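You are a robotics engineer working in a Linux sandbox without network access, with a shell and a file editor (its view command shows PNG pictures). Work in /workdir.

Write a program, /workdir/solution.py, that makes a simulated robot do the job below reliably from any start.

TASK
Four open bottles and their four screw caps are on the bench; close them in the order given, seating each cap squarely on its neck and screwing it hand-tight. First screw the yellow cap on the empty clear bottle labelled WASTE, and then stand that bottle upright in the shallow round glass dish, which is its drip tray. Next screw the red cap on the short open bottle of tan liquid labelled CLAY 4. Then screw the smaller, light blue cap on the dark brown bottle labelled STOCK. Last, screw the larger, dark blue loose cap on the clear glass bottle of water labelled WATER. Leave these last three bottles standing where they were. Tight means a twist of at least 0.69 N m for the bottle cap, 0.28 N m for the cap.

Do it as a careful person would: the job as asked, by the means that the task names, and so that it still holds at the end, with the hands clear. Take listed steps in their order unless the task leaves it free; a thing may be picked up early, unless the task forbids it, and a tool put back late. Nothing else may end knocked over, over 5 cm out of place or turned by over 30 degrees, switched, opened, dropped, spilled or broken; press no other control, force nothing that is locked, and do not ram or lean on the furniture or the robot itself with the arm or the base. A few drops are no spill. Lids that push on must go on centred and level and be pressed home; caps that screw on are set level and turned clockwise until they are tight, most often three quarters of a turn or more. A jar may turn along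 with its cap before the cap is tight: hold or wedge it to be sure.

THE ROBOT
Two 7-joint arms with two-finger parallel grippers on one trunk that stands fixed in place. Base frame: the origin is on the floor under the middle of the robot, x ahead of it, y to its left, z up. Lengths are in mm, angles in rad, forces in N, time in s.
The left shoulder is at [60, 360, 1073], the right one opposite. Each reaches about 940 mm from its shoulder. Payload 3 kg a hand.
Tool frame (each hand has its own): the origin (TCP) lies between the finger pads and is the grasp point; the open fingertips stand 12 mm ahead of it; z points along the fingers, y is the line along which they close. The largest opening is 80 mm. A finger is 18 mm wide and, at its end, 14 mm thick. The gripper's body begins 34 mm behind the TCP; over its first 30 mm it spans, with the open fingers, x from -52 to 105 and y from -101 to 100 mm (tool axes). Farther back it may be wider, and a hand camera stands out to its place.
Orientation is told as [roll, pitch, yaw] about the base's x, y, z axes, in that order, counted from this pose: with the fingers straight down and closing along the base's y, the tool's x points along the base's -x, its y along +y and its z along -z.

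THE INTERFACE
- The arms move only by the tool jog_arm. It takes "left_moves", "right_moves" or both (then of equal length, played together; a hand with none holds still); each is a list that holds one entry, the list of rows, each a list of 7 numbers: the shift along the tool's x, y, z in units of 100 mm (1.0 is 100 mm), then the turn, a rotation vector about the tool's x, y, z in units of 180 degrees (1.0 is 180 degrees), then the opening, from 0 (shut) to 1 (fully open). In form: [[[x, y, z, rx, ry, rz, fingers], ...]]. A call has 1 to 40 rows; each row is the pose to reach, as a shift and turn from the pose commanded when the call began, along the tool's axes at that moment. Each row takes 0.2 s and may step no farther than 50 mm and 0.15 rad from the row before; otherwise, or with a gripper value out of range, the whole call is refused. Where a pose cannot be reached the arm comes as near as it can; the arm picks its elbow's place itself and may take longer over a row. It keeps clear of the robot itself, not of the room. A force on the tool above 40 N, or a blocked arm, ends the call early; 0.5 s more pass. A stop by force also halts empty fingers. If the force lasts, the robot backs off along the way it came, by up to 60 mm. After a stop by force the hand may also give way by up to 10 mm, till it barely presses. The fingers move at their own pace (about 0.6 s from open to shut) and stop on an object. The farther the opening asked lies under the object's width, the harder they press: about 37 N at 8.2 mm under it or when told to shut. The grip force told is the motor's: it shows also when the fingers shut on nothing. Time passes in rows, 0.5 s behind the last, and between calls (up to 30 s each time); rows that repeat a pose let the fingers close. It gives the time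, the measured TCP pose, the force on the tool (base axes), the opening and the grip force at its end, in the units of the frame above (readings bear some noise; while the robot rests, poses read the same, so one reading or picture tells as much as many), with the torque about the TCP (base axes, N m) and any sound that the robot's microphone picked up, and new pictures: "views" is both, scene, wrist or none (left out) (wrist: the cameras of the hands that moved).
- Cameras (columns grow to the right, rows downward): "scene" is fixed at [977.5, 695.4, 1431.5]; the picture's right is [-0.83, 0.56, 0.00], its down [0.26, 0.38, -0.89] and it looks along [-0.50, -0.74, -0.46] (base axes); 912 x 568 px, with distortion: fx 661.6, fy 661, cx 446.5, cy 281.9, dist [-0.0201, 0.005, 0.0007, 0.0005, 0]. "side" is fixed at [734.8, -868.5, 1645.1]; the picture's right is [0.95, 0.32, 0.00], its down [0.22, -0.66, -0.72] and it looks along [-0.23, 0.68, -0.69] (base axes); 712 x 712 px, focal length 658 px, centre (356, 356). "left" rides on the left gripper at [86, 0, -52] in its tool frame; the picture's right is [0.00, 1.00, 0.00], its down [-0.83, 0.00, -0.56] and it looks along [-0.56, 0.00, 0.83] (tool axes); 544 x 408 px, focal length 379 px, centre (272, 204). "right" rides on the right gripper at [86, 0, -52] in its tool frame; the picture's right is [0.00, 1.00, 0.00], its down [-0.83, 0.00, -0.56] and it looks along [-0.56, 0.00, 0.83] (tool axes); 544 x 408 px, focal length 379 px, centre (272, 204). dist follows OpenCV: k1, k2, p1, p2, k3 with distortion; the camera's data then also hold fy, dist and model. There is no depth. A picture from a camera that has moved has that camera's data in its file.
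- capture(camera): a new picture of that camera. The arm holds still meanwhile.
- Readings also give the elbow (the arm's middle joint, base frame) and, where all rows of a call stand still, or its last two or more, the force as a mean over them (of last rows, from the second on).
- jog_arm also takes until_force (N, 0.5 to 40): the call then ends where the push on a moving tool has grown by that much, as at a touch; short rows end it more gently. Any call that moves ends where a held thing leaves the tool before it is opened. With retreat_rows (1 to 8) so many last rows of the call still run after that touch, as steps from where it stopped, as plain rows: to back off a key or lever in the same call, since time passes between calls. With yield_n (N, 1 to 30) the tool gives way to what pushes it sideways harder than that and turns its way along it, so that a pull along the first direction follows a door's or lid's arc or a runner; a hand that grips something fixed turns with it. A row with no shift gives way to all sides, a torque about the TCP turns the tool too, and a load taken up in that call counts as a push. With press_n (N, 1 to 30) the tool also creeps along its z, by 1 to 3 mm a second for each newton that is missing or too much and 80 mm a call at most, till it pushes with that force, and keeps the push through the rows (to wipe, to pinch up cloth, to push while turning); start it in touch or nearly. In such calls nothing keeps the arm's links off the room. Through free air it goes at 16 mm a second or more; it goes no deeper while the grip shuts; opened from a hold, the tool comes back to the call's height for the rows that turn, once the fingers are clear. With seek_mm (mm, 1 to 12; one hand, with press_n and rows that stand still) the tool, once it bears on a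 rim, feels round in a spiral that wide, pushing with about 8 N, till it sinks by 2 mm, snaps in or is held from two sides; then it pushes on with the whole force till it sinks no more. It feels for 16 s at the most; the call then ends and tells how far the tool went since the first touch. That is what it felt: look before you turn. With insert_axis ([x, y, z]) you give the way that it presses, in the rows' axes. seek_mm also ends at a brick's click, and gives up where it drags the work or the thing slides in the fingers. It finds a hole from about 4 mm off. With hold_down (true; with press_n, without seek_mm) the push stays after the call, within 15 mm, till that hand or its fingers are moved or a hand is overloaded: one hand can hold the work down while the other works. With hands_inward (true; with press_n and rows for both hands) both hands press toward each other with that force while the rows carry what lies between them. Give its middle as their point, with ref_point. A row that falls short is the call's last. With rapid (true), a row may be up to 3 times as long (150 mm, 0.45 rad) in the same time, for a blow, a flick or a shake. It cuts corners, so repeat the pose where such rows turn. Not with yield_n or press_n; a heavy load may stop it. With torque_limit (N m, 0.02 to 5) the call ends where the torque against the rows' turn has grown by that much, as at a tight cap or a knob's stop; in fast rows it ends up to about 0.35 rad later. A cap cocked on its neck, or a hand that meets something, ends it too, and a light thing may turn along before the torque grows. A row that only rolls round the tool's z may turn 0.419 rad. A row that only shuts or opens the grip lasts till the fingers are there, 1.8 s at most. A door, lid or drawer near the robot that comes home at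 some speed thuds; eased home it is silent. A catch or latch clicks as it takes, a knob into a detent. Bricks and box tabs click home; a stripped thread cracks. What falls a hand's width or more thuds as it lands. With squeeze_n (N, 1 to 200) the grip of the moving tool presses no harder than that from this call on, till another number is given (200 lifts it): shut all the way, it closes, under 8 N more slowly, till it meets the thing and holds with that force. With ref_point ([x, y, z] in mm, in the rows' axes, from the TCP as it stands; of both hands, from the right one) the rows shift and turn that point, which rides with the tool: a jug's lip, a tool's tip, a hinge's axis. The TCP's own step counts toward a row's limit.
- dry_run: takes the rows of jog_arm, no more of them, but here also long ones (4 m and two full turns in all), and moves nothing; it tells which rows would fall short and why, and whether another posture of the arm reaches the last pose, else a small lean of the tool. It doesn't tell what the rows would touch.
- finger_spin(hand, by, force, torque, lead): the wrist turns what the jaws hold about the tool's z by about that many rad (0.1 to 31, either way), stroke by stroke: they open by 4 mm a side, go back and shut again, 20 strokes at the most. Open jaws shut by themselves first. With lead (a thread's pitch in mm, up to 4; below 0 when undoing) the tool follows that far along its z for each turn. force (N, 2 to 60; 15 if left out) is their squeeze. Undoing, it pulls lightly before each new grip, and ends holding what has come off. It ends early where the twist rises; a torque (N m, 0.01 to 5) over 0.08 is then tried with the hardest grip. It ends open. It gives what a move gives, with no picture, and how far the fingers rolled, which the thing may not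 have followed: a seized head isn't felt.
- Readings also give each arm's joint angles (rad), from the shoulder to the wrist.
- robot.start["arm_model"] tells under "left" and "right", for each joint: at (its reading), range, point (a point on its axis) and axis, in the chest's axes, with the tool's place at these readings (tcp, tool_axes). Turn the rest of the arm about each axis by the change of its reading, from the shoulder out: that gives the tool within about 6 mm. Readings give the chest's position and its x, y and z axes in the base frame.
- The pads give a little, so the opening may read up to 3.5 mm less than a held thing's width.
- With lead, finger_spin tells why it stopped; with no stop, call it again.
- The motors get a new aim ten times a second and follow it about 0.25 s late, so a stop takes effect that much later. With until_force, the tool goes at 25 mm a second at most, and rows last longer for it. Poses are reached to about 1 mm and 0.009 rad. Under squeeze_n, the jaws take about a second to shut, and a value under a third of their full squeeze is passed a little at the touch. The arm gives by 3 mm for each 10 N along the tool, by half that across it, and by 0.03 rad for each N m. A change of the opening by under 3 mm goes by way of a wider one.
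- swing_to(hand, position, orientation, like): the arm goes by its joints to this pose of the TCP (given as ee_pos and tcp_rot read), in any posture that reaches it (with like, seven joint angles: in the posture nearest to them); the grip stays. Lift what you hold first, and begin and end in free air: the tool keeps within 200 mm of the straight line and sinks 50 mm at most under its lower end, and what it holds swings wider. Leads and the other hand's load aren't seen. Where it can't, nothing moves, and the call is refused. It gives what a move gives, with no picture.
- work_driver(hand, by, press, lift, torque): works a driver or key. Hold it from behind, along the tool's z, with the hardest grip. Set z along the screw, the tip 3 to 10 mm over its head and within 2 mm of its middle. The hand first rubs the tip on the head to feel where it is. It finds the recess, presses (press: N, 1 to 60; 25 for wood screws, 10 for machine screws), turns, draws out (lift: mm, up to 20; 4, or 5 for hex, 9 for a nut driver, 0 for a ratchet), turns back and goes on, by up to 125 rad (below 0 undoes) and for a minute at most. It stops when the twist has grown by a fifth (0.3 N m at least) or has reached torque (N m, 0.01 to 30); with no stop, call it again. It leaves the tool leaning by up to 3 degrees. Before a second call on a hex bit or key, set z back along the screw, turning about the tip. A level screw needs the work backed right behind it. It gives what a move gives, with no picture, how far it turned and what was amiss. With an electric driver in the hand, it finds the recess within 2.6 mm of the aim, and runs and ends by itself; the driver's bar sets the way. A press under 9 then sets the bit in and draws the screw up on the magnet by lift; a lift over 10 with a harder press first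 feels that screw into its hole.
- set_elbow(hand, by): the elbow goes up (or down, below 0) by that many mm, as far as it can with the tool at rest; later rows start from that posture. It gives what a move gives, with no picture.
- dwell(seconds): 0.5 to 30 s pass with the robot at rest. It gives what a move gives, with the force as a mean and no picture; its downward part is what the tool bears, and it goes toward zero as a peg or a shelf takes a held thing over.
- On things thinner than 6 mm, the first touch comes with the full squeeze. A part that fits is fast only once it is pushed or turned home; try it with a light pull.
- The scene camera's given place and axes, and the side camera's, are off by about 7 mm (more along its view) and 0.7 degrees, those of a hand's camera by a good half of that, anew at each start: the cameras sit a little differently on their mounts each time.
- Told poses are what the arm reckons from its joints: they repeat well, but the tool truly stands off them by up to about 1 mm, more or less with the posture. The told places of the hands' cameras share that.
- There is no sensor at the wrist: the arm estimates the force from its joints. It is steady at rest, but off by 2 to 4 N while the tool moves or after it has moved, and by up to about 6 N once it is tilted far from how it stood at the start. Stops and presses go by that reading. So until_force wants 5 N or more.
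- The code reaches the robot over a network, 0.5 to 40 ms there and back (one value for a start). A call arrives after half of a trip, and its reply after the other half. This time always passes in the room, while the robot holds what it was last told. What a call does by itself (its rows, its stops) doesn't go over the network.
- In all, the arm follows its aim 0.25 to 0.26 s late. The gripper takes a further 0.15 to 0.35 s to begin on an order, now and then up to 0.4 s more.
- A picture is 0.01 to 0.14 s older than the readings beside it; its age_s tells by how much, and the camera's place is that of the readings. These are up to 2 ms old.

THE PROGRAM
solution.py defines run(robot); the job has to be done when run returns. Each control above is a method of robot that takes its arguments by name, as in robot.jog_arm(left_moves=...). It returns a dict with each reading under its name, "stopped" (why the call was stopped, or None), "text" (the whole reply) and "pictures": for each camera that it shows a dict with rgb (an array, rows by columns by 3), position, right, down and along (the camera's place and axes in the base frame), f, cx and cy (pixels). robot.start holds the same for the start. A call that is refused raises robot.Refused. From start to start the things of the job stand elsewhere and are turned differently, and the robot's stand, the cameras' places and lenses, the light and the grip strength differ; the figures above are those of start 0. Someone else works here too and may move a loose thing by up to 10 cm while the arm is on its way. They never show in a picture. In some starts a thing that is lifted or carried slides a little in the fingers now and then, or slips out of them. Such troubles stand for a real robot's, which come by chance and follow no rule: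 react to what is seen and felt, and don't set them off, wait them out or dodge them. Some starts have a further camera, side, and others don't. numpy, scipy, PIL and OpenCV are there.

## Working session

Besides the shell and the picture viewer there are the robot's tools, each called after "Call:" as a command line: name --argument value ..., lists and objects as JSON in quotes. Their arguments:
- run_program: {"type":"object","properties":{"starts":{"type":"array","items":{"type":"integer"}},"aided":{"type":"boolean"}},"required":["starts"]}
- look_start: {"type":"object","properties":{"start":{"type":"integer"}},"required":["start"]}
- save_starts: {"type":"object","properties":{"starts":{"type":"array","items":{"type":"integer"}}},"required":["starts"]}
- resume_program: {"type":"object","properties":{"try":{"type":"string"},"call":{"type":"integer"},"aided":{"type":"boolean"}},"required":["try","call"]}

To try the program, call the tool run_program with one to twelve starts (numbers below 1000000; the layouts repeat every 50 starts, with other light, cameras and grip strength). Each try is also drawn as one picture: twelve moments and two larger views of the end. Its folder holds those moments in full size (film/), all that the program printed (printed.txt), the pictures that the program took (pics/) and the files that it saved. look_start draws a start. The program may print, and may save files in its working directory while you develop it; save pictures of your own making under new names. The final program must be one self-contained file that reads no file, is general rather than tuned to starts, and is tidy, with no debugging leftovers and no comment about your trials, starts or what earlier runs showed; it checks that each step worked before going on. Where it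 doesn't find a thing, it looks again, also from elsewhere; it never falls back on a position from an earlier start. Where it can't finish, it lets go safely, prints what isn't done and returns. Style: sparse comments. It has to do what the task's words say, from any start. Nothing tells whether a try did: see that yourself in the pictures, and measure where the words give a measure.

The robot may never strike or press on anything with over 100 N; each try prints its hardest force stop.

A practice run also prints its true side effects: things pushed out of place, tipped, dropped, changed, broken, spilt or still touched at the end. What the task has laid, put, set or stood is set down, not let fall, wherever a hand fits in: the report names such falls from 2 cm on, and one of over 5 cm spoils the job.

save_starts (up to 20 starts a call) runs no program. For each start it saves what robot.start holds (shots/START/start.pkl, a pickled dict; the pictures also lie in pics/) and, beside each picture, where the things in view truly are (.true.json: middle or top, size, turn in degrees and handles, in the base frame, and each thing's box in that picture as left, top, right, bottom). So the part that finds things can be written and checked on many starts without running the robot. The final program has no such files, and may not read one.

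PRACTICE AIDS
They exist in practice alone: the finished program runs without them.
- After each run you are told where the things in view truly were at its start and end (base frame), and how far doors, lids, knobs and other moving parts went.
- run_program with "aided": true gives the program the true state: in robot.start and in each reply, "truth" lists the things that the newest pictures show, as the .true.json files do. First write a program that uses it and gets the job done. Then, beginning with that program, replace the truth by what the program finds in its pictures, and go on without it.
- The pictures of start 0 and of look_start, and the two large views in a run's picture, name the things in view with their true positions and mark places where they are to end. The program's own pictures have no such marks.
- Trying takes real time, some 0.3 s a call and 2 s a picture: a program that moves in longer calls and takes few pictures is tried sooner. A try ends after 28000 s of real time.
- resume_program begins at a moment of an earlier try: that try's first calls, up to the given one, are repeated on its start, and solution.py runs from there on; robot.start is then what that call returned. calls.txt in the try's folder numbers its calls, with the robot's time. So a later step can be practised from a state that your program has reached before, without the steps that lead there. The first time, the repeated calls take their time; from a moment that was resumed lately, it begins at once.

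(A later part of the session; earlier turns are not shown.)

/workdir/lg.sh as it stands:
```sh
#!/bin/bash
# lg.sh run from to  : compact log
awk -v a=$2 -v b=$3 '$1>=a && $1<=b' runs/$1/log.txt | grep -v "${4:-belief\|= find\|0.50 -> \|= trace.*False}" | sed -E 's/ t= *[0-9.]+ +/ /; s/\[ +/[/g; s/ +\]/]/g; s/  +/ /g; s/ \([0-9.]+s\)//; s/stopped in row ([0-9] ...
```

```bash
cd /workdir && W=210 ./lg.sh 014_start28 42 51 | grep -v "TRUE\|>> ov"; W=260 ./lg.sh 014_start28 144 148 | grep -v "TRUE\|>> ov"; echo; grep "TRUE lab\|>> put_on\|trace STOCK.*True" runs/014_start9/log.txt | cut -c1-130; W=150 ./lg.sh 014_start9 127 131 | grep -v ">> ";  W=150 ./lg.sh 014_start9 149 162 | grep -v ">> "; OMP_NUM_THREADS=1 python3 dev/lv.py 2 014_start28:51,69,90,m
```

```text
 42 l 10 p=[434.8 570.7 1289.6] r=[0. -0.1 29.7] F=[-0.6 0. -0.1] M=[-0.09 -0.32 -0.23] w=80.1 g=0.1
 43 r 10 p=[605.5 -242.3 1289.4] r=[-0.1 7. 12.] F=[0.9 -0.2 -1.6] M=[0.06 0.08 0.21] w=80.1 g=0.0
 44 r 2 view p=[605.1 -243.7 1289.6] r=[-0.1 7. 12.] F=[1. 0.1 -1.6] M=[0.03 0.08 0.24] w=80.1 g=0.1
 44 >> empty_hands 
 44 = capping yellow cap@[749.53 310.21]^0.0 -> (-0.07, Stroke(left tilt 0 30..-230)) 
 44 >> grasp left yellow cap@[749.53 310.21]^0.0 -0.07 0.00
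 44 >> hover left yellow cap@[749.53 310.21]^0.0 -0.07 0.00
 45 r 10 p=[418.5 -597.7 1290.6] r=[-0.1 0.3 -33.6] F=[0.1 -1.1 -1.3] M=[0.15 0. 0.02] w=80.1 g=0.0
 46 l 12 p=[748.7 309.2 1085.8] r=[0.1 0. -4.1] F=[-0.3 1.3 0.3] M=[-0.18 -0.1 -0.1] w=80.1 g=0.0
 47 l 2 view p=[749.1 309.7 1085.1] r=[0.1 0. -4.] F=[0.1 1. -0.6] M=[-0.05 -0.27 -0.13] w=80.1 g=0.1
 47 = confirm yellow cap@[749.53 310.21]^0.0 view47 -> True yellow cap@[749.2 309.94]^0.0
 47 >> grip left yellow cap@[749.2 309.94]^0.0 [749.2 309.94 919.]
 48 l 4 uf9 p=[749.1 309.9 918.9] r=[0.1 0. -4.] F=[-1. 1.6 2.1] M=[-0.15 -0.33 0.04] w=72.1 g=0.2
 49 l 1 {'squeeze_n': 200.0} p=[749.2 310. 918.8] r=[0.1 0. -4.] F=[-0.9 1.6 2.] M=[-0.09 -0.29 0.02] w=56.0 g=34.2
 49 >> seat Stroke(left tilt 0 30..-230) yellow cap@[749.2 310.]^0.0 WASTE bottle@[716.82 -26.57]^0.0
 49 >> hover left WASTE bottle@[716.82 -26.57]^0.0 0.52 0.00
 50 l 19 p=[716.4 -26.8 1095.4] r=[0. 0.2 29.3] F=[-0.7 0.8 0.2] M=[-0.01 -0.28 -0.12] w=56.0 g=33.8
 51 l 2 view p=[716.4 -26.8 1095.3] r=[0. 0.2 29.3] F=[-0.3 0.3 0.3] M=[-0.17 -0.24 -0.3] w=56.0 g=34.2
 51 = confirm WASTE bottle@[716.82 -26.57]^0.0 view51 -> False WASTE bottle@[716.82 -26.57]^0.0
 51 !! TROUBLE hover Trouble('the WASTE bottle is no longer where it was')
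 51 >> recover 
144 l 4 uf9 p=[679.7 439. 918.6] r=[-0.2 0.5 7.7] F=[-0.4 0.6 1.4] M=[-0.25 -0.22 -0.09] w=71.8 g=0.0
145 l 1 {'squeeze_n': 200.0} p=[679.6 439.3 918.7] r=[-0.1 0.5 7.7] F=[-0.5 0.7 0.7] M=[-0.03 -0.03 -0.09] w=56.0 g=33.9
145 >> seat Stroke(left tilt 0 30..-230) yellow cap@[680.41 439.41]^0.0 WASTE bottle@[716.89 -26.71]^0.0
145 >> hover left WASTE bottle@[716.89 -26.71]^0.0 0.52 0.00
146 l 24 p=[807.5 182.4 1031.3] r=[-0.1 0.4 19.4] F=[-0.1 0.7 -0.2] M=[-0.12 -0.08 -0.01] w=56.0 g=33.3 ['left hand out of reach, approached as far as the arm can: row 14 (row 14: joint 1 at its end (1 is at the shou']
146 !! TROUBLE hover Trouble('the left hand did not get through')
146 >> withdraw 
146 >> recover 
147 l 15 p=[806.3 183.5 1038.8] r=[0. 0.3 19.4] F=[-0.5 0.5 0.] M=[-0.13 -0.2 -0.03] w=56.0 g=34.3 ['left hand out of reach, approached as far as the arm can: row 1 (row 1: joint 1 at its end (1 is at the should']
148 l 1 p=[806. 184. 1044.9] r=[-0.1 0.3 19.4] F=[-0.3 0.8 -0.8] M=[-0.19 0.05 -0.05] w=56.0 g=34.2 ['left hand out of reach, approached as far as the arm can: row 1 (row 1: joint 1 at its end (1 is at the should']

  3 t=   4.6         TRUE lab bottle (707.0, -134.0, 968.0) 157.0 0 [900.0, 1036.0]
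 36 t=  65.3 >> put_on yellow cap@[649.7 310.5]^0.0 WASTE bottle@[653.74 -19.1 ]^0.0
136 t= 277.8         TRUE lab bottle (662.0, -159.0, 968.0) 157.0 0 [900.0, 1036.0]
142 t= 288.0   = trace STOCK bottle@[ 706.88 -133.61]^0.0 view142 150 -> True STOCK bottle@[ 662.26 -160.29]^0.0
187 t= 382.6 >> put_on red cap@[579.92 230.22]^0.0 CLAY 4 bottle@[642.21 153.51]^0.0
252 t= 516.5 >> put_on light blue cap@[ 569.35 -109.47]^0.0 STOCK bottle@[ 661.64 -158.55]^0.0
276 t= 560.8         TRUE lab bottle (664.0, -158.0, 968.0) 149.0 0 [900.0, 1036.0]
323 t= 672.5 >> put_on dark blue cap@[ 570.6  -231.53]^0.0 WATER bottle@[ 650.24 -322.36]^0.0
127 r 2 uf9 p=[650.7 -26.4 1035.3] r=[-0.1 0. 29.2] F=[0.4 1.7 0.6] M=[-0.15 -0.09 0.02] w=71.8 g=0.0
128 r 1 {'squeeze_n': 200.0} p=[651.2 -26.4 1035.9] r=[0. 0. 29.2] F=[0.8 1.9 -0.1] M=[-0.24 0. -0.08] w=56.0 g=40.1
129 r 6 p=[651.7 -27. 1082.] r=[0. 0. 29.2] F=[1.4 1.6 -3.] M=[-0.24 0.14 -0.08] w=56.0 g=40.5
130 r 40 p=[609.5 -109.7 1082.9] r=[-0.2 -0.3 24.1] F=[0.1 -0.5 -0.5] M=[0. 0.05 0.02] w=0.0 g=31.0 ['stopped in row 8 (right hand): the held thing le
130 !! TROUBLE carry Trouble('the WASTE bottle slipped out of the fingers')
131 r 1 p=[609.9 -109.3 1082.4] r=[-0.1 -0.3 24.1] F=[0.4 -0.1 0.] M=[-0.03 -0.03 -0.05] w=72.1 g=0.0
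149 r 6 p=[631.6 -51.4 1084.1] r=[0.2 -0.3 28.5] F=[1. 1.9 -3.] M=[-0.13 0.21 -0.13] w=56.0 g=39.2
150 r 40 p=[674.1 -568.6 1082.2] r=[0.3 0.1 -18.7] F=[0.9 0.5 -3.6] M=[-0.06 0.15 -0.15] w=56.0 g=39.8
151 r 1 uf9 p=[673.6 -568.3 1068.1] r=[0.3 0. -18.7] F=[1.9 1. -2.6] M=[-0.02 0.17 0.02] w=56.0 g=39.8
152 r 2 view p=[673.6 -568.3 1068.] r=[0.3 0.1 -18.7] F=[1.7 0.9 -2.9] M=[0. 0.12 0.02] w=56.0 g=39.5
152 TRUE waste bottle (673.0, -567.0, 1001.0) 78.0 0 [931.0, 1071.0]
152 TRUE bottle cap (673.0, -568.0, 1061.0) -108.0 0 [1048.0, 1074.0]
152 = gauge right view152 -> False 
152 = confirm dish@[673.07 -569.41]^0.0 view152 0.15 -> True dish@[673.28 -569.46]^0.0
153 r 3 p=[664.8 -561.4 1067.6] r=[0.3 0. -18.7] F=[2.1 0.6 -3.7] M=[0.07 0.14 0.05] w=56.0 g=40.1
154 r 1 uf8 p=[664.8 -561.3 1060.7] r=[0.3 0.1 -18.7] F=[1.4 -0.2 -2.8] M=[0.04 0.09 0.15] w=56.0 g=40.1
155 r 14 uf6.0 p=[665.1 -561.7 1050.6] r=[0.3 0.1 -18.7] F=[1.2 0.6 -0.3] M=[-0.01 0.12 0.05] w=56.0 g=39.7 ['TOUCH 9]
156 r 9 uf6.0 p=[665.2 -561.7 1050.5] r=[0.3 0.1 -18.7] F=[1.2 1. -0.4] M=[0. 0.02 0.1] w=56.0 g=39.9 ['TOUCH 4]
157 r 40 p=[603.9 -62.5 1082.2] r=[-0.3 -0.2 28.3] F=[1.4 0.3 -3.4] M=[0. 0.07 -0.02] w=56.0 g=39.7
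158 r 2 p=[631.1 -50.3 1082.1] r=[-0.3 -0.2 28.3] F=[0.4 0.9 -3.4] M=[-0.09 -0.01 -0.06] w=56.0 g=39.7
159 r 1 uf9 p=[631.5 -50.7 1067.9] r=[-0.3 -0.2 28.3] F=[1.1 0.3 -3.1] M=[0.01 0.02 0.09] w=56.0 g=39.5
159 !! TROUBLE carry Trouble('the dish is no longer where it was')
160 r 1 uf8 p=[631. -50.6 1056.6] r=[-0.3 -0.2 28.3] F=[1.5 1.5 -2.] M=[-0.07 0.08 0.04] w=56.0 g=40.5
161 r 14 uf6.0 p=[631.7 -50.7 1037.4] r=[-0.3 -0.2 28.3] F=[1.5 0. -1.6] M=[0.06 0.15 0.02] w=56.0 g=40.0 ['TOUCH 13]
162 r 1 p=[631.7 -50.7 1037.6] r=[-0.3 -0.2 28.3] F=[1.3 0. 0.1] M=[0.05 0.11 0.] w=72.1 g=0.0
```

View /workdir/v/m.png

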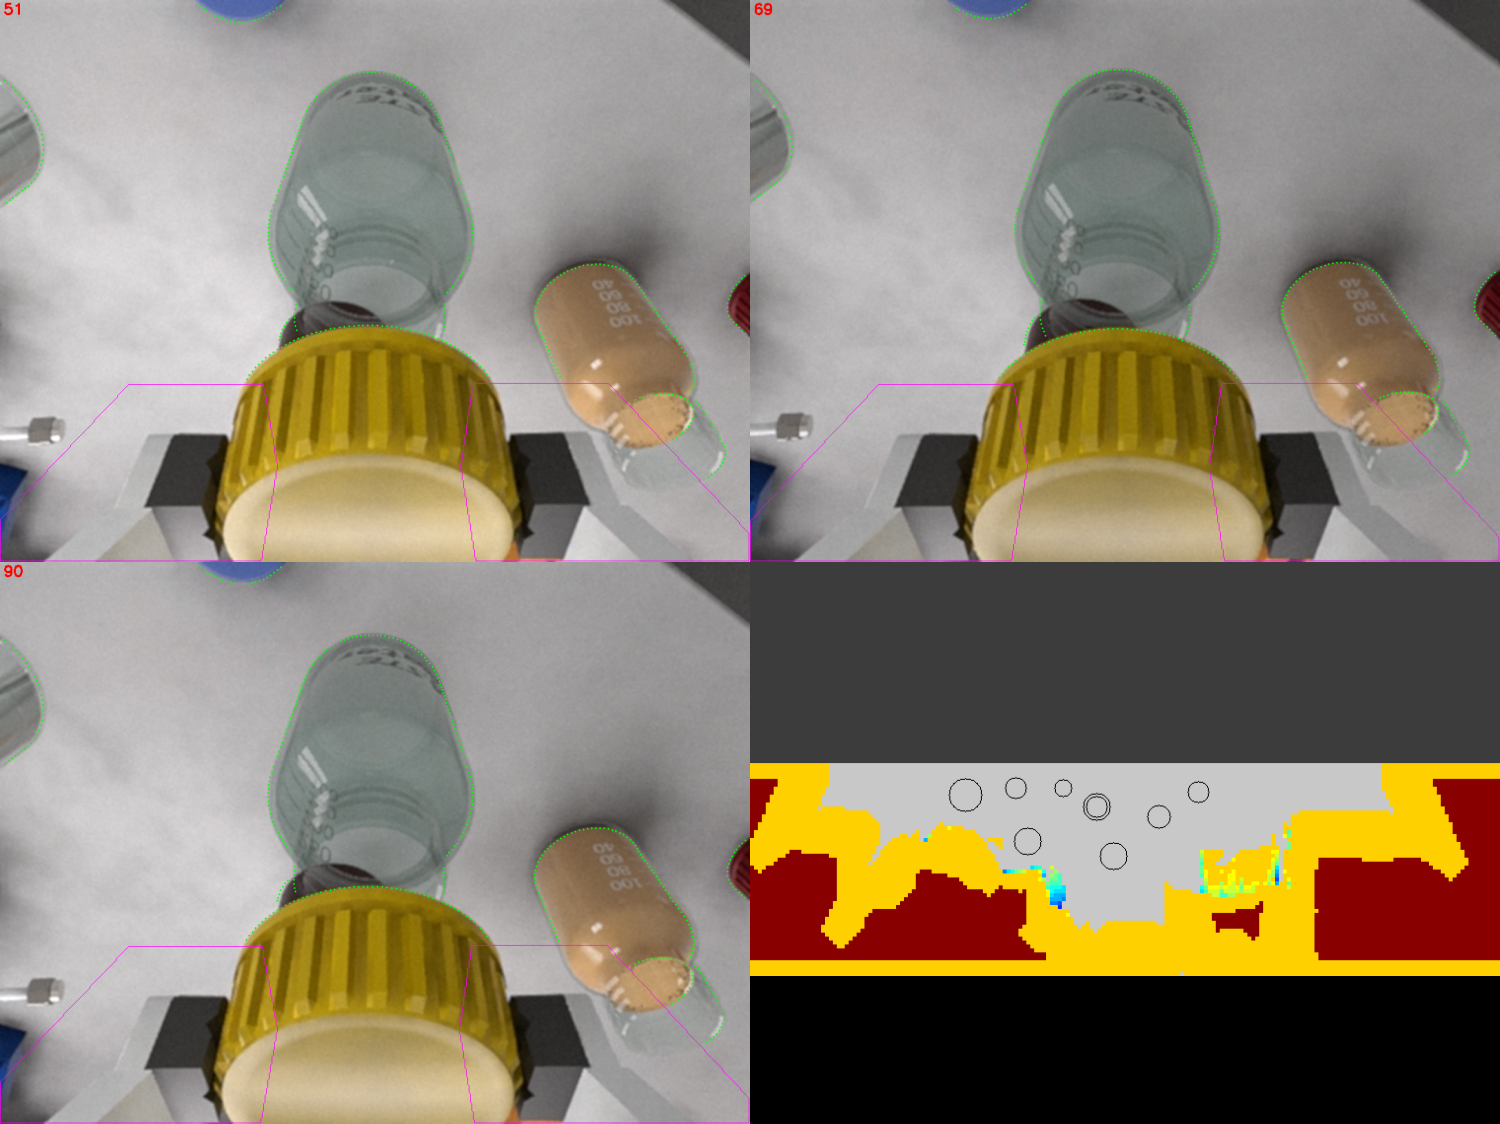

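```bash
cd /workdir && wc -l src/*.py && cat src/p0_head.py src/p1_vision.py
```

```text
   62 src/p0_head.py
  478 src/p1_vision.py
   84 src/p2_kin.py
  320 src/p3_plan.py
  233 src/p4_arm.py
  180 src/p5_scene.py
  436 src/p6_job.py
 1793 total
"""Screws four caps on four bottles and stands the waste bottle in its dish."""
import heapq
import math
from collections import namedtuple

import cv2
import numpy as np
from scipy import ndimage
from scipy.optimize import least_squares
from scipy.spatial import cKDTree
from scipy.spatial.transform import Rotation as Rot

BENCH = 900.0
UP = np.array([0.0, 0.0, 1.0])
TOOL_DOWN = np.diag([-1.0, 1.0, -1.0])

# Things are bodies of revolution. A profile lists (radius, height); a single pair is a visible ring.
# A colour is a box of log(red / green), log(blue / green) and brightness, against the bench's grey.
# thread is the level at which a cap's rim meets a bottle's thread.
Kind = namedtuple('Kind', 'radius height colour body neck ring thread', defaults=(None, None, None))
GLASS = [(33.5, 0.6), (35.0, 5.0), (34.9, 96.5), (32.6, 100.0), (29.3, 107.0)]
GLASS_NECK = [(21.6, 120.0), (20.6, 140.1)]
WIDE_CAP = [(28.5, 0.0), (27.0, 21.0), (25.4, 25.7)]
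KINDS = {
    'yellow cap': Kind(28.5, 26, ((0.0, 0.3), (-4.0, -0.55), (0.2, 9)), WIDE_CAP),
    'red cap': Kind(28.5, 31, ((0.45, 4.0), (-0.08, 0.5), (0.15, 9)), [(28.4, 0.1), (27.0, 26.0), (25.3, 30.7)]),
    'light blue cap': Kind(23.5, 26, ((-0.45, -0.08), (0.25, 0.66), (0.25, 9)), [(23.7, 0.4), (23.6, 25.1)]),
    'dark blue cap': Kind(28.5, 26, ((-0.8, 0.0), (0.55, 4.0), (0.15, 9)), WIDE_CAP),
    'CLAY 4 bottle': Kind(32, 114, ((0.07, 0.28), (-0.42, -0.09), (0.4, 9)),
                          [(29.2, 3.8), (30.0, 5.3), (29.3, 68.6), (27.9, 73.9)],
                          [(21.8, 96.0), (20.6, 114.3)], [(18.7, 92.2)], 89.7),
    'STOCK bottle': Kind(35, 136, ((0.04, 1.0), (-0.15, 0.15), (0.0, 0.42)),
                         [(33.9, 2.5), (35.0, 4.9), (34.7, 85.6), (32.6, 93.0)],
                         [(18.3, 112.0), (18.3, 136.1)], None, 120.4),
    'WASTE bottle': Kind(35, 140, ((-0.2, -0.04), (-0.09, -0.012), (0.2, 1.3)), GLASS, GLASS_NECK, None, 121),
    'WATER bottle': Kind(35, 140, ((-0.2, -0.035), (-0.02, 0.05), (0.3, 1.6)), GLASS, GLASS_NECK, [(32.8, 77.1)], 121),
    'dish': Kind(44, 14, None, None, None, [(43.4, 12.5)]),
}


def unit(v):
    return v / np.maximum(np.linalg.norm(v, axis=-1, keepdims=True), 1e-9)


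def dot(a, b):
    return (a * b).sum(-1)


def wrap(a):
    return (a + math.pi) % (2 * math.pi) - math.pi


def heading(angle):
    return np.array([math.cos(angle), math.sin(angle)])


def above(xy, height):
    return np.array([xy[0], xy[1], BENCH + height])


def distance(a, b):
    return float(np.hypot(a[0] - b[0], a[1] - b[1]))


class Thing:
    def __init__(self, name, xy=None):
        self.name, self.kind, self.xy = name, KINDS[name], xy
        self.foot = 0.0
        self.cap, self.cap_level = None, 0.0
        self.fallen = self.occupied = False

    @property
    def top(self):
        return self.foot + (self.cap_level + self.cap.kind.height if self.cap else self.kind.height)

    def profiles(self):
        kind = self.kind
        head = [(r, z + self.cap_level) for r, z in self.cap.kind.body] if self.cap else kind.neck
        ring = None if self.cap and kind.ring and kind.ring[0][1] > self.cap_level - 10 else kind.ring
        return [p for p in (kind.body, head, ring) if p]

    def cylinders(self):
        """The solid as (radius, top) pairs."""
        if not self.kind.neck:
            return [(self.kind.radius, self.top)]
        head = self.cap.kind.radius if self.cap else self.kind.neck[0][0] + 1
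        return [(self.kind.radius, self.foot + self.kind.height - 32), (head, self.top)]

    def at(self, xy):
        twin = Thing(self.name, np.array(xy, float))
        twin.foot, twin.cap, twin.cap_level = self.foot, self.cap, self.cap_level
        return twin


def contour(profile, foot, eye):
    """The closed curve on a convex profile that an eye above it sees as its outline."""
    r, z = np.array(profile).T
    phi = np.linspace(0, 2 * math.pi, 73)
    radial = np.stack([np.cos(phi), np.sin(phi), 0 * phi], 1)
    sight = eye - foot
    k = np.argmax((r - (radial @ sight)[:, None]) / np.maximum(sight[2] - z, 1.0), 1)
    return foot + radial * r[k, None] + np.outer(z[k], UP)


class View:
    """A hand camera's picture. mount, shared by the camera's views, corrects its told place."""

    def __init__(self, picture, mount, tcp, tool, opening):
        self.mount = mount
        self.told_place = np.array(picture['position'], float)
        self.told_axes = np.array([picture['right'], picture['down'], picture['along']], float)
        self.f, self.centre = picture['f'], np.array([picture['cx'], picture['cy']]) - 0.5
        rgb = np.asarray(picture['rgb'], np.float32)
        self.size = np.array(rgb.shape[1::-1])
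        self.blocked = np.zeros(rgb.shape[:2], np.uint8)
        for side in (1, -1):
            finger = [(x, side * (opening / 2 + y), z) for x in (-13, 14)
                      for y, z in ((-7, 18), (20, 18), (-7, -34), (36, -34))]
            self.fill(self.blocked, tcp + np.array(finger) @ tool.T)
        soft = cv2.GaussianBlur(rgb, (0, 0), 1.5) + 1
        pixels = soft[::3, ::3][self.blocked[::3, ::3] == 0]
        pixels = pixels[pixels.min(1) >= 0.75 * np.percentile(pixels.min(1), 88)]
        grey = np.median(pixels, 0)
        self.image = cv2.GaussianBlur(rgb, (0, 0), 0.8) / grey
        soft = soft / grey + 0.03
        self.tone = np.dstack([np.log(soft[..., 0] / soft[..., 1]), np.log(soft[..., 2] / soft[..., 1]), soft.max(2)])

    def pose(self, nudge=0.0):
        mount = self.mount + nudge
        return (self.told_place + mount[:3] @ self.told_axes,
                Rot.from_rotvec(mount[3:] / 500).as_matrix() @ self.told_axes)

    @property
    def eye(self):
        return self.told_place + self.mount[:3] @ self.told_axes

    def project(self, points, nudge=0.0):
        place, axes = self.pose(nudge)
        d = (points - place) @ axes.T
        return self.centre + np.clip(self.f * d[..., :2] / np.maximum(d[..., 2:], 1.0), -9e3, 9e3)

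    def fill(self, mask, points, value=1):
        cv2.fillConvexPoly(mask, cv2.convexHull(np.rint(self.project(points)).astype(np.int32)), value)

    def lookup(self, image, uv, outside):
        cell = np.rint(uv).astype(int)
        inside = ((cell >= 3) & (cell < self.size - 3)).all(-1)
        cell = cell * inside[..., None]
        return np.where(inside, image[cell[..., 1], cell[..., 0]], outside)

    def sample(self, image, points, mask):
        uv = self.project(points)
        return self.lookup(image, uv, 0)[self.lookup(mask, uv, 1) == 0]

    def coloured(self, colour):
        low, high = np.array(colour, np.float32).T
        return ((self.tone >= low) & (self.tone <= high)).all(2)

    def bare(self, things):
        """The plain areas that reach in between the things: bare bench."""
        soft = np.log(cv2.GaussianBlur(self.image, (0, 0), 1.2) + 0.1)
        slope = np.hypot(cv2.Sobel(soft, -1, 1, 0), cv2.Sobel(soft, -1, 0, 1)).max(2) / 8
        plain = (slope < 0.016) & self.coloured(((-0.1, 0.1), (-0.1, 0.1), (0.5, 9))) & (self.blocked == 0)
        count, labels = cv2.connectedComponents(cv2.erode(plain.astype(np.uint8), np.ones((5, 5), np.uint8)))
        between = np.zeros_like(self.blocked)
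        feet = np.array([above(thing.xy, 0) for thing in things])
        feet = feet[(feet - self.eye) @ self.told_axes[2] > 60]
        if len(feet) > 2:
            self.fill(between, feet)
        overlap = np.bincount(labels[between > 0], minlength=count)
        return (overlap[labels] > 300) & (labels > 0)

    def faces(self, thing):
        return (above(thing.xy, thing.top) - self.eye) @ self.told_axes[2] > 45

    def contours(self, thing):
        return [contour(p, above(thing.xy, thing.foot), self.eye) for p in thing.profiles()]

    def hidden(self, things, behind):
        """Pixels covered by the fingers and by the things in front of `behind`."""
        mask = self.blocked.copy()
        for thing in filter(self.faces, things):
            nearer = distance(thing.xy, self.eye) < distance(behind.xy, self.eye) and thing.foot > behind.foot - 50
            if thing.name != behind.name and thing.kind.body and (nearer or thing.foot > behind.foot):
                for curve in self.contours(thing):
                    self.fill(mask, curve)
        return cv2.dilate(mask, np.ones((7, 7), np.uint8))

    def outline(self, thing, hidden):
        """Visible points on a thing's edges, their normals in the picture, and their share of all."""
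        if not self.faces(thing):
            return np.zeros((0, 3)), np.zeros((0, 2)), 0.0
        profiles, curves = thing.profiles(), self.contours(thing)
        points, normals, total = [], [], 0
        for i, curve in enumerate(curves):
            uv = self.project(curve)
            length = np.r_[0, np.cumsum(np.linalg.norm(np.diff(uv, axis=0), axis=1))]
            t = np.interp(np.arange(0, length[-1] - 1, max(3, length[-1] / 200)), length, np.arange(len(uv)))
            j = t.astype(int)
            p = curve[j] + (t - j)[:, None] * (curve[j + 1] - curve[j])
            own = np.zeros_like(hidden)
            for k, other in enumerate(curves):
                if k != i and len(profiles[k]) > 1 and (len(profiles[i]) > 1 or thing.cap and k == 1):
                    if not (thing.cap and i == 1):
                        self.fill(own, other)
            here = self.project(p)
            edge = self.lookup(cv2.dilate(own, np.ones((5, 5), np.uint8)), here, 0) == 0
            seen = edge & (self.lookup(hidden, here, 1) == 0)
            total += edge.sum()
            points.append(p[seen])
            normals.append((unit(uv[j + 1] - uv[j])[:, ::-1] * [1, -1])[seen])
        points = np.concatenate(points)
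        return points, np.concatenate(normals), len(points) / max(total, 1)

    def edges(self, thing, uv, normals, reach, contrast=0.045):
        """Offsets and strengths (0 to 1) of the edges that cross each normal; thin glass shows as dark lines."""
        steps = np.arange(-reach - 3, reach + 4)
        line = uv[:, None] + steps[:, None] * normals[:, None]
        along = (normals[:, ::-1] * [-1, 1])[:, None]
        strips = [cv2.remap(self.image, (line + k * along).astype(np.float32), None, cv2.INTER_LINEAR,
                            borderMode=cv2.BORDER_REPLICATE) for k in (-2, -1, 0, 1, 2)]
        mean = sum(strips) / 5
        if thing.kind.body:
            slope = np.linalg.norm(mean[:, 3:-1] - mean[:, 1:-3], axis=2)
        else:
            slope = (mean[:, 4:] + mean[:, :-4] - 2 * mean[:, 2:-2]).mean(2)
        askew = np.linalg.norm(strips[4] - strips[0], axis=2)[:, 3:-3] / 2
        left, mid, right = slope[:, :-2], slope[:, 1:-1], slope[:, 2:]
        peak = (mid > left) & (mid >= right) & (askew < 0.5 * mid)
        shift = np.clip(0.5 * (left - right) / np.minimum(left - 2 * mid + right, -1e-6), -0.5, 0.5)
        return steps[3:-3] + shift, peak * np.clip((mid - 0.015) / contrast, 0, 1)

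    def nearest_edges(self, thing, uv, normals, reach, **options):
        offset, strength = self.edges(thing, uv, normals, reach, **options)
        strength = strength / (1 + (3 * offset / reach) ** 2)
        best = np.arange(len(uv)), strength.argmax(1)
        return offset[best], strength[best]

    def evidence(self, thing, others):
        """(share of the thing in view, how well its edges show, how well its colour shows)."""
        hidden = self.hidden(others, thing)
        points, normals, share = self.outline(thing, hidden)
        if len(points) < 12:
            return 0.0, 0.0, 0.0
        offset, strength = self.edges(thing, self.project(points), normals, 3)
        edge = (strength * np.exp(-0.5 * (offset / 1.5) ** 2)).max(1).mean()
        if not thing.kind.colour:
            return share, edge, 1.0
        core = np.zeros_like(hidden)
        self.fill(core, contour(thing.kind.body, above(thing.xy, thing.foot), self.eye))
        match = self.coloured(thing.kind.colour)
        if thing.cap:
            lid = np.zeros_like(hidden)
            self.fill(lid, self.contours(thing)[1])
            core, match = core | lid, np.where(lid, self.coloured(thing.cap.kind.colour), match)
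        core = (core > 0) & (hidden == 0)
        return share, edge, (match & core).sum() / max(core.sum(), 1)


def belief(thing, views, others):
    """(how much of the thing the views cover, 0 to 1 for how well it shows at its place)."""
    share, edge, colour = np.array([v.evidence(thing, others) for v in views]).T
    weight = share ** 2 / max((share ** 2).sum(), 1e-9)
    return share.max(), float(weight @ (edge * np.minimum(colour / 0.4, 1)))


def snap(thing, views, others, span=18):
    """Moves a thing to the place nearby where most edges agree with its outline."""
    grid = np.mgrid[-span:span + 0.1:1.0, -span:span + 0.1:1.0].reshape(2, -1).T
    score = np.zeros(len(grid))
    for view in views:
        points, normals, _ = view.outline(thing, view.hidden(others, thing))
        if len(points) < 12:
            continue
        uv = view.project(points)
        gain = np.array([dot(view.project(points + e) - uv, normals) for e in np.eye(3)[:2]])
        shifts = np.rint(grid @ gain).astype(int)
        reach = int(np.abs(shifts).max())
        strength = ndimage.gaussian_filter1d(view.edges(thing, uv, normals, reach)[1], 1.2, axis=1)
        score += strength[np.arange(len(uv)), shifts + reach].sum(1)
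    if score.max() > 0:
        thing.xy = thing.xy + grid[score.argmax()]


def refine(things, views, others, reaches=(5, 3, 2, 2), mounts=()):
    """Fits the things' places, and the given camera mounts, to the edges in the views."""
    first = 2 * len(things)
    for reach in reaches:
        size = first + 6 * len(mounts)
        normal = np.diag(np.r_[np.full(first, 0.02), np.full(size - first, 0.4)])
        rhs = np.r_[np.zeros(first), -0.4 * np.ravel(mounts)]
        for view in views:
            slots = [first + 6 * k for k, m in enumerate(mounts) if m is view.mount]
            for i, thing in enumerate(things):
                points, normals, _ = view.outline(thing, view.hidden(others, thing))
                if len(points) < 12:
                    continue
                uv = view.project(points)
                offset, weight = view.nearest_edges(thing, uv, normals, reach)
                if (weight > 0).mean() < 0.35:
                    continue
                moved = [view.project(points + e) for e in np.eye(3)[:2]]
                columns = [2 * i, 2 * i + 1]
                for slot in slots:
                    moved += [view.project(points, e) for e in np.eye(6)]
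                    columns += range(slot, slot + 6)
                jacobian = np.array([dot(m - uv, normals) for m in moved])
                normal[np.ix_(columns, columns)] += (jacobian * weight) @ jacobian.T
                rhs[columns] += jacobian @ (weight * offset)
        step = np.linalg.solve(normal, rhs)
        for i, thing in enumerate(things):
            thing.xy = thing.xy + step[2 * i:2 * i + 2]
        for k, mount in enumerate(mounts):
            mount += step[first + 6 * k:first + 6 * k + 6]


def calibrate(things, views, mounts):
    """Seeks each thing in each view by itself, then fits places and mounts till these sightings agree."""
    def misfit(x):
        for part, values in zip([thing.xy for thing in things] + mounts, np.split(x, cuts)):
            part[:] = values
        misses = [(view.project(above(thing.xy, 0.7 * thing.top)) - uv) / 2 for view, thing, uv in sightings]
        return np.concatenate(misses + [mount / 6 for mount in mounts])

    cuts = np.cumsum([2] * len(things) + [6] * len(mounts))[:-1]
    for span in (20, 7):
        sightings = []
        for view in views:
            for thing in things:
                twin = thing.at(thing.xy)
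                snap(twin, [view], things, span)
                refine([twin], [view], things, (5,))
                covered, score = belief(twin, [view], things)
                if covered > 0.5 and score > 0.2:
                    sightings.append((view, thing, view.project(above(twin.xy, 0.7 * thing.top))))
        misfit(least_squares(misfit, np.concatenate([thing.xy for thing in things] + mounts), loss='soft_l1',
                             max_nfev=25).x)
    refine(things, views, things, (6, 4, 3, 2, 2), mounts)


def square_to(axis, hint):
    """Two unit vectors square to the axis, the first as near to the hint as may be."""
    first = unit(hint - (hint @ axis) * axis)
    return np.array([first, np.cross(axis, first)])


def cap_edges(kind, middle, axis, eye):
    """Points on the edges that an eye sees of a cap in any pose, and the edges' directions there."""
    sight = eye - middle
    plane = square_to(axis, sight)
    limb = math.acos(min(kind.radius / max(sight @ plane[0], 1), 1))
    curves, corners = [], []
    for radius, z in np.array(kind.body)[[0, -1]] - [0, kind.height / 2]:
        span = math.pi if (sight @ axis - z) * z > 0 else limb
        phi = np.r_[np.linspace(-span, span, int(12 * span) + 2), -limb, limb]
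        ring = middle + z * axis + radius * np.c_[np.cos(phi), np.sin(phi)] @ plane
        curves.append(ring[:-2])
        corners.append(ring[-2:])
    curves += [np.linspace(a, b, 8) for a, b in zip(*corners) if limb > 0.7]
    return np.concatenate([(c[1:] + c[:-1]) / 2 for c in curves]), np.concatenate([np.diff(c, axis=0) for c in curves])


def fit_cap(cap, middle, axis, views, masks, reaches=(9, 6, 4, 3, 2), free=(1, 1, 1, 1, 1)):
    """Fits a cap's x, y, z, yaw and lean to the edges outside the masks; gives (match from 0 to 1, middle, axis)."""
    for reach in reaches:
        rows, misses, weights = [], [], []
        turns = square_to(axis, UP + [1e-3, 0, 0]) / 30
        for view, mask in zip(views, masks):
            points, along = cap_edges(cap.kind, middle, axis, view.eye)
            uv = view.project(points)
            seen = view.lookup(mask, uv, 1) == 0
            normals = unit(view.project(points + along) - uv)[:, ::-1] * [1, -1]
            offset, weight = view.nearest_edges(cap, uv, normals, reach, contrast=0.35)
            moves = [*np.eye(3), *(np.cross(turn, points - middle) for turn in turns)]
            rows.append(np.transpose([dot(view.project(points + move) - uv, normals) for move in moves])[seen])
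            misses.append(offset[seen])
            weights.append(weight[seen])
        rows, misses, weights = map(np.concatenate, (rows, misses, weights))
        step = np.linalg.solve((rows.T * weights) @ rows + np.diag(np.where(free, 0.5, 1e9)), rows.T @ (weights * misses))
        middle, axis = middle + step[:3], unit(axis + np.cross(step[3:] @ turns, axis))
    return weights.sum() / max(len(weights), 30 * len(views)), middle, axis


class Grid:
    """Square cells over the ground that the arms can cover."""

    def __init__(self, cell):
        self.cell, self.corner = cell, np.array([-100.0, -1150.0])
        self.shape = (int(1250 / cell), int(2300 / cell))
        self.xy = self.corner + cell * np.moveaxis(np.indices(self.shape), 0, -1)

    def level(self, height):
        return np.dstack([self.xy, np.full(self.shape, BENCH + height)])

    def index(self, xy):
        cell = np.clip(np.rint((xy[..., :2] - self.corner) / self.cell).astype(int), 0, np.array(self.shape) - 1)
        return cell[..., 0], cell[..., 1]


def candidates(thing, views, count):
    """Likely places of a thing, by its colour or, if it has none, by its ring."""
    grid = Grid(5.0 if thing.kind.colour else 2.5)
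    votes, looks = np.zeros(grid.shape), np.zeros(grid.shape)
    for view in views:
        if thing.kind.colour:
            low, high = thing.kind.body[0][1], thing.kind.body[-1][1]
            low = min(thing.kind.ring[0][1], high) - 30 if thing.kind.ring else low
            layers = [(thing.kind.colour, np.linspace(low, high, 5)[1:4])]
            if thing.cap:
                layers = [(thing.cap.kind.colour, thing.cap_level + np.array([6, 13, 20]))]
            for colour, heights in layers:
                blur = 0.45 * thing.kind.radius * view.f / (view.eye[2] - BENCH + 60)
                match = cv2.GaussianBlur(view.coloured(colour).astype(np.float32), (0, 0), blur)
                for height in heights:
                    uv = view.project(grid.level(thing.foot + height))
                    seen = view.lookup(view.blocked, uv, 1) == 0
                    votes += seen * view.lookup(match, uv, 0)
                    looks += seen
        else:
            radius, height = thing.kind.ring[0]
            grey = view.image.mean(2)
            line = np.abs(cv2.GaussianBlur(grey, (0, 0), 0.8) - cv2.GaussianBlur(grey, (0, 0), 2.5))
            line = cv2.GaussianBlur(np.minimum(line, 0.04) / 0.04, (0, 0), 1.0)
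            uv = view.project(grid.level(height))
            seen = (view.lookup(view.blocked, uv, 1) == 0).astype(np.float32)
            line = seen * view.lookup(line, uv, 0).astype(np.float32)
            r = grid.cell * np.hypot(*np.mgrid[-26:27, -26:27])
            ring, beside = np.abs(r - radius) < 2, np.abs(np.abs(r - radius) - 11) < 3
            kernel = (ring / ring.sum() - beside / beside.sum()).astype(np.float32)
            votes += 3 * cv2.filter2D(line, -1, kernel)
            looks += 3 * cv2.filter2D(seen, -1, (ring / ring.sum()).astype(np.float32))
    score = votes / (looks + 2)
    peaks = (score == ndimage.maximum_filter(score, int(45 / grid.cell))) & (score > 0.04)
    return grid.xy[peaks][np.argsort(-score[peaks])[:count]]


def find(thing, views, others, allowed=lambda xy: True):
    """The best supported (place, belief) of a thing in the views; other things' places are taken."""
    best = (None, 0.0)
    places = [xy for xy in candidates(thing, views, 30) if allowed(xy)]
    for xy in places[:4]:
        twin = thing.at(xy)
        snap(twin, views, others)
        refine([twin], views, others, (4, 2))
        covered, score = belief(twin, views, others)
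        taken = any(o.name != thing.name and o.kind.body and distance(o.xy, twin.xy) < 35 for o in others)
        if covered > 0.5 and not taken and score > best[1]:
            best = (twin.xy, score)
    return best


def resting_poses(kind, xy, level):
    """Ways in which a cap may lie, as (middle, axis, what is free, likelihood)."""
    ways = [(0.0, 1, (1, 1, 0, 0, 0), 1.0), (math.pi, 1, (1, 1, 0, 0, 0), 1.0), (math.pi / 2, 12, (1, 1, 1, 1, 0), 0.9),
            (0.6, 6, (1, 1, 1, 1, 1), 0.65), (math.pi - 0.6, 6, (1, 1, 1, 1, 1), 0.65)]
    for lean, count, free, likelihood in ways:
        middle = above(xy, level + kind.radius * math.sin(lean) + kind.height / 2 * abs(math.cos(lean)))
        for angle in np.arange(count) * 2 * math.pi / count:
            yield middle, np.r_[math.sin(lean) * heading(angle), math.cos(lean)], free, likelihood


def is_hollow(cap, middle, upward, views, masks):
    """Whether a cap's upper end is the open one: a top is brighter than the cap's side, an inner wall is not."""
    ratio, angles = 1.0, np.linspace(-0.9, 0.9, 15)
    for view, mask in zip(views, masks):
        arc = cap.kind.radius * np.c_[np.cos(angles), np.sin(angles)] @ square_to(upward, view.eye - middle)
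        face, side = (view.sample(view.tone[..., 2], middle + points, mask)
                      for points in (cap.kind.height / 2 * upward - 0.62 * arc, arc))
        if min(len(face), len(side)) > 3:
            ratio *= np.median(face) / np.median(side) / 1.05
    return ratio < 1


def find_fallen(cap, places, views, others):
    """The best supported (match, middle, axis) of a cap that lies anyhow near one of the places."""
    best = (0.0, None, None)
    colours = [view.coloured(cap.kind.colour) for view in views]
    for xy, level in places:
        twin = cap.at(xy)
        twin.foot = level
        masks = [view.hidden(others, twin) for view in views]
        for middle, axis, free, likelihood in resting_poses(cap.kind, xy, level):
            match, middle, axis = fit_cap(cap, middle, axis, views, masks, (14, 10, 7, 5, 3, 2), free)
            inner = middle + 0.6 * (cap_edges(cap.kind, middle, axis, views[-1].eye)[0] - middle)
            shown = np.concatenate([v.sample(colour, inner, mask) for v, colour, mask in zip(views, colours, masks)])
            match *= likelihood * min(shown.sum() / (0.5 * len(shown) + 1), 1)
            if match > best[0]:
                if abs(axis[2]) > 0.75:
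                    upward = axis * np.sign(axis[2])
                    axis = -upward if is_hollow(cap, middle, upward, views, masks) else upward
                best = (match, middle, axis)
    return best


class Bench:
    """Where the bench's top is, and how high other gear may stand on it."""
    LEVELS = np.arange(0, 141, 10.0)

    def __init__(self):
        self.grid = Grid(10.0)
        self.voxels = np.array([self.grid.level(height) for height in self.LEVELS], np.float32)
        self.empty, self.seen, self.cluttered = (np.zeros(self.voxels.shape[:3], bool) for _ in range(3))
        self.top = self.height = None

    def learn(self, views, things):
        """Space is empty where bare bench shows behind it."""
        masks = [view.bare(things) for view in views]
        if self.top is None:
            self.top = self.behind_edge(np.any([view.lookup(bare, view.project(self.voxels[0]), False)
                                                for view, bare in zip(views, masks)], 0))
        for view, bare in zip(views, masks):
            known = np.zeros_like(view.blocked)
            for thing in filter(view.faces, things):
                halo = [(thing.kind.radius + 18, 0), (thing.kind.radius + 6, thing.top - thing.foot)]
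                view.fill(known, contour(halo, above(thing.xy, thing.foot), view.eye))
            sorts = np.select([view.blocked > 0, bare, known > 0], [0, 1, 2], 3).astype(np.uint8)
            sort = view.lookup(sorts, view.project(self.voxels), 0)
            self.seen |= sort > 0
            self.empty |= sort == 1
            self.cluttered |= sort == 3
        for thing in things:
            if thing.foot < 5:
                self.empty[:, np.linalg.norm(self.grid.xy - thing.xy, axis=2) < thing.kind.radius + 28] = True
        self.height = self.heights()

    def behind_edge(self, bare):
        hull = cv2.convexHull(self.grid.xy[bare].astype(np.float32))
        corners = cv2.approxPolyDP(hull, 12, True)[:, 0]
        sides = np.roll(corners, -1, 0) - corners
        inward = unit(sides[:, ::-1] * [-1, 1])
        inward *= np.sign(dot(corners.mean(0) - corners, inward))[:, None]
        front = np.argmax(np.linalg.norm(sides, axis=1) * dot(unit(corners + sides / 2), inward))
        return (self.grid.xy - corners[front]) @ inward[front] > -5

    def heights(self):
        solid = self.top & ~self.empty & (self.cluttered | ~self.seen)
        footprint = ndimage.binary_opening(solid[0], np.ones((3, 3)))
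        solid &= ndimage.distance_transform_edt(~footprint) < 9
        height = (solid * (self.LEVELS + 5)[:, None, None]).max(0)
        return np.where(ndimage.binary_erosion(footprint & solid[-1], iterations=4), 215.0, height)
```

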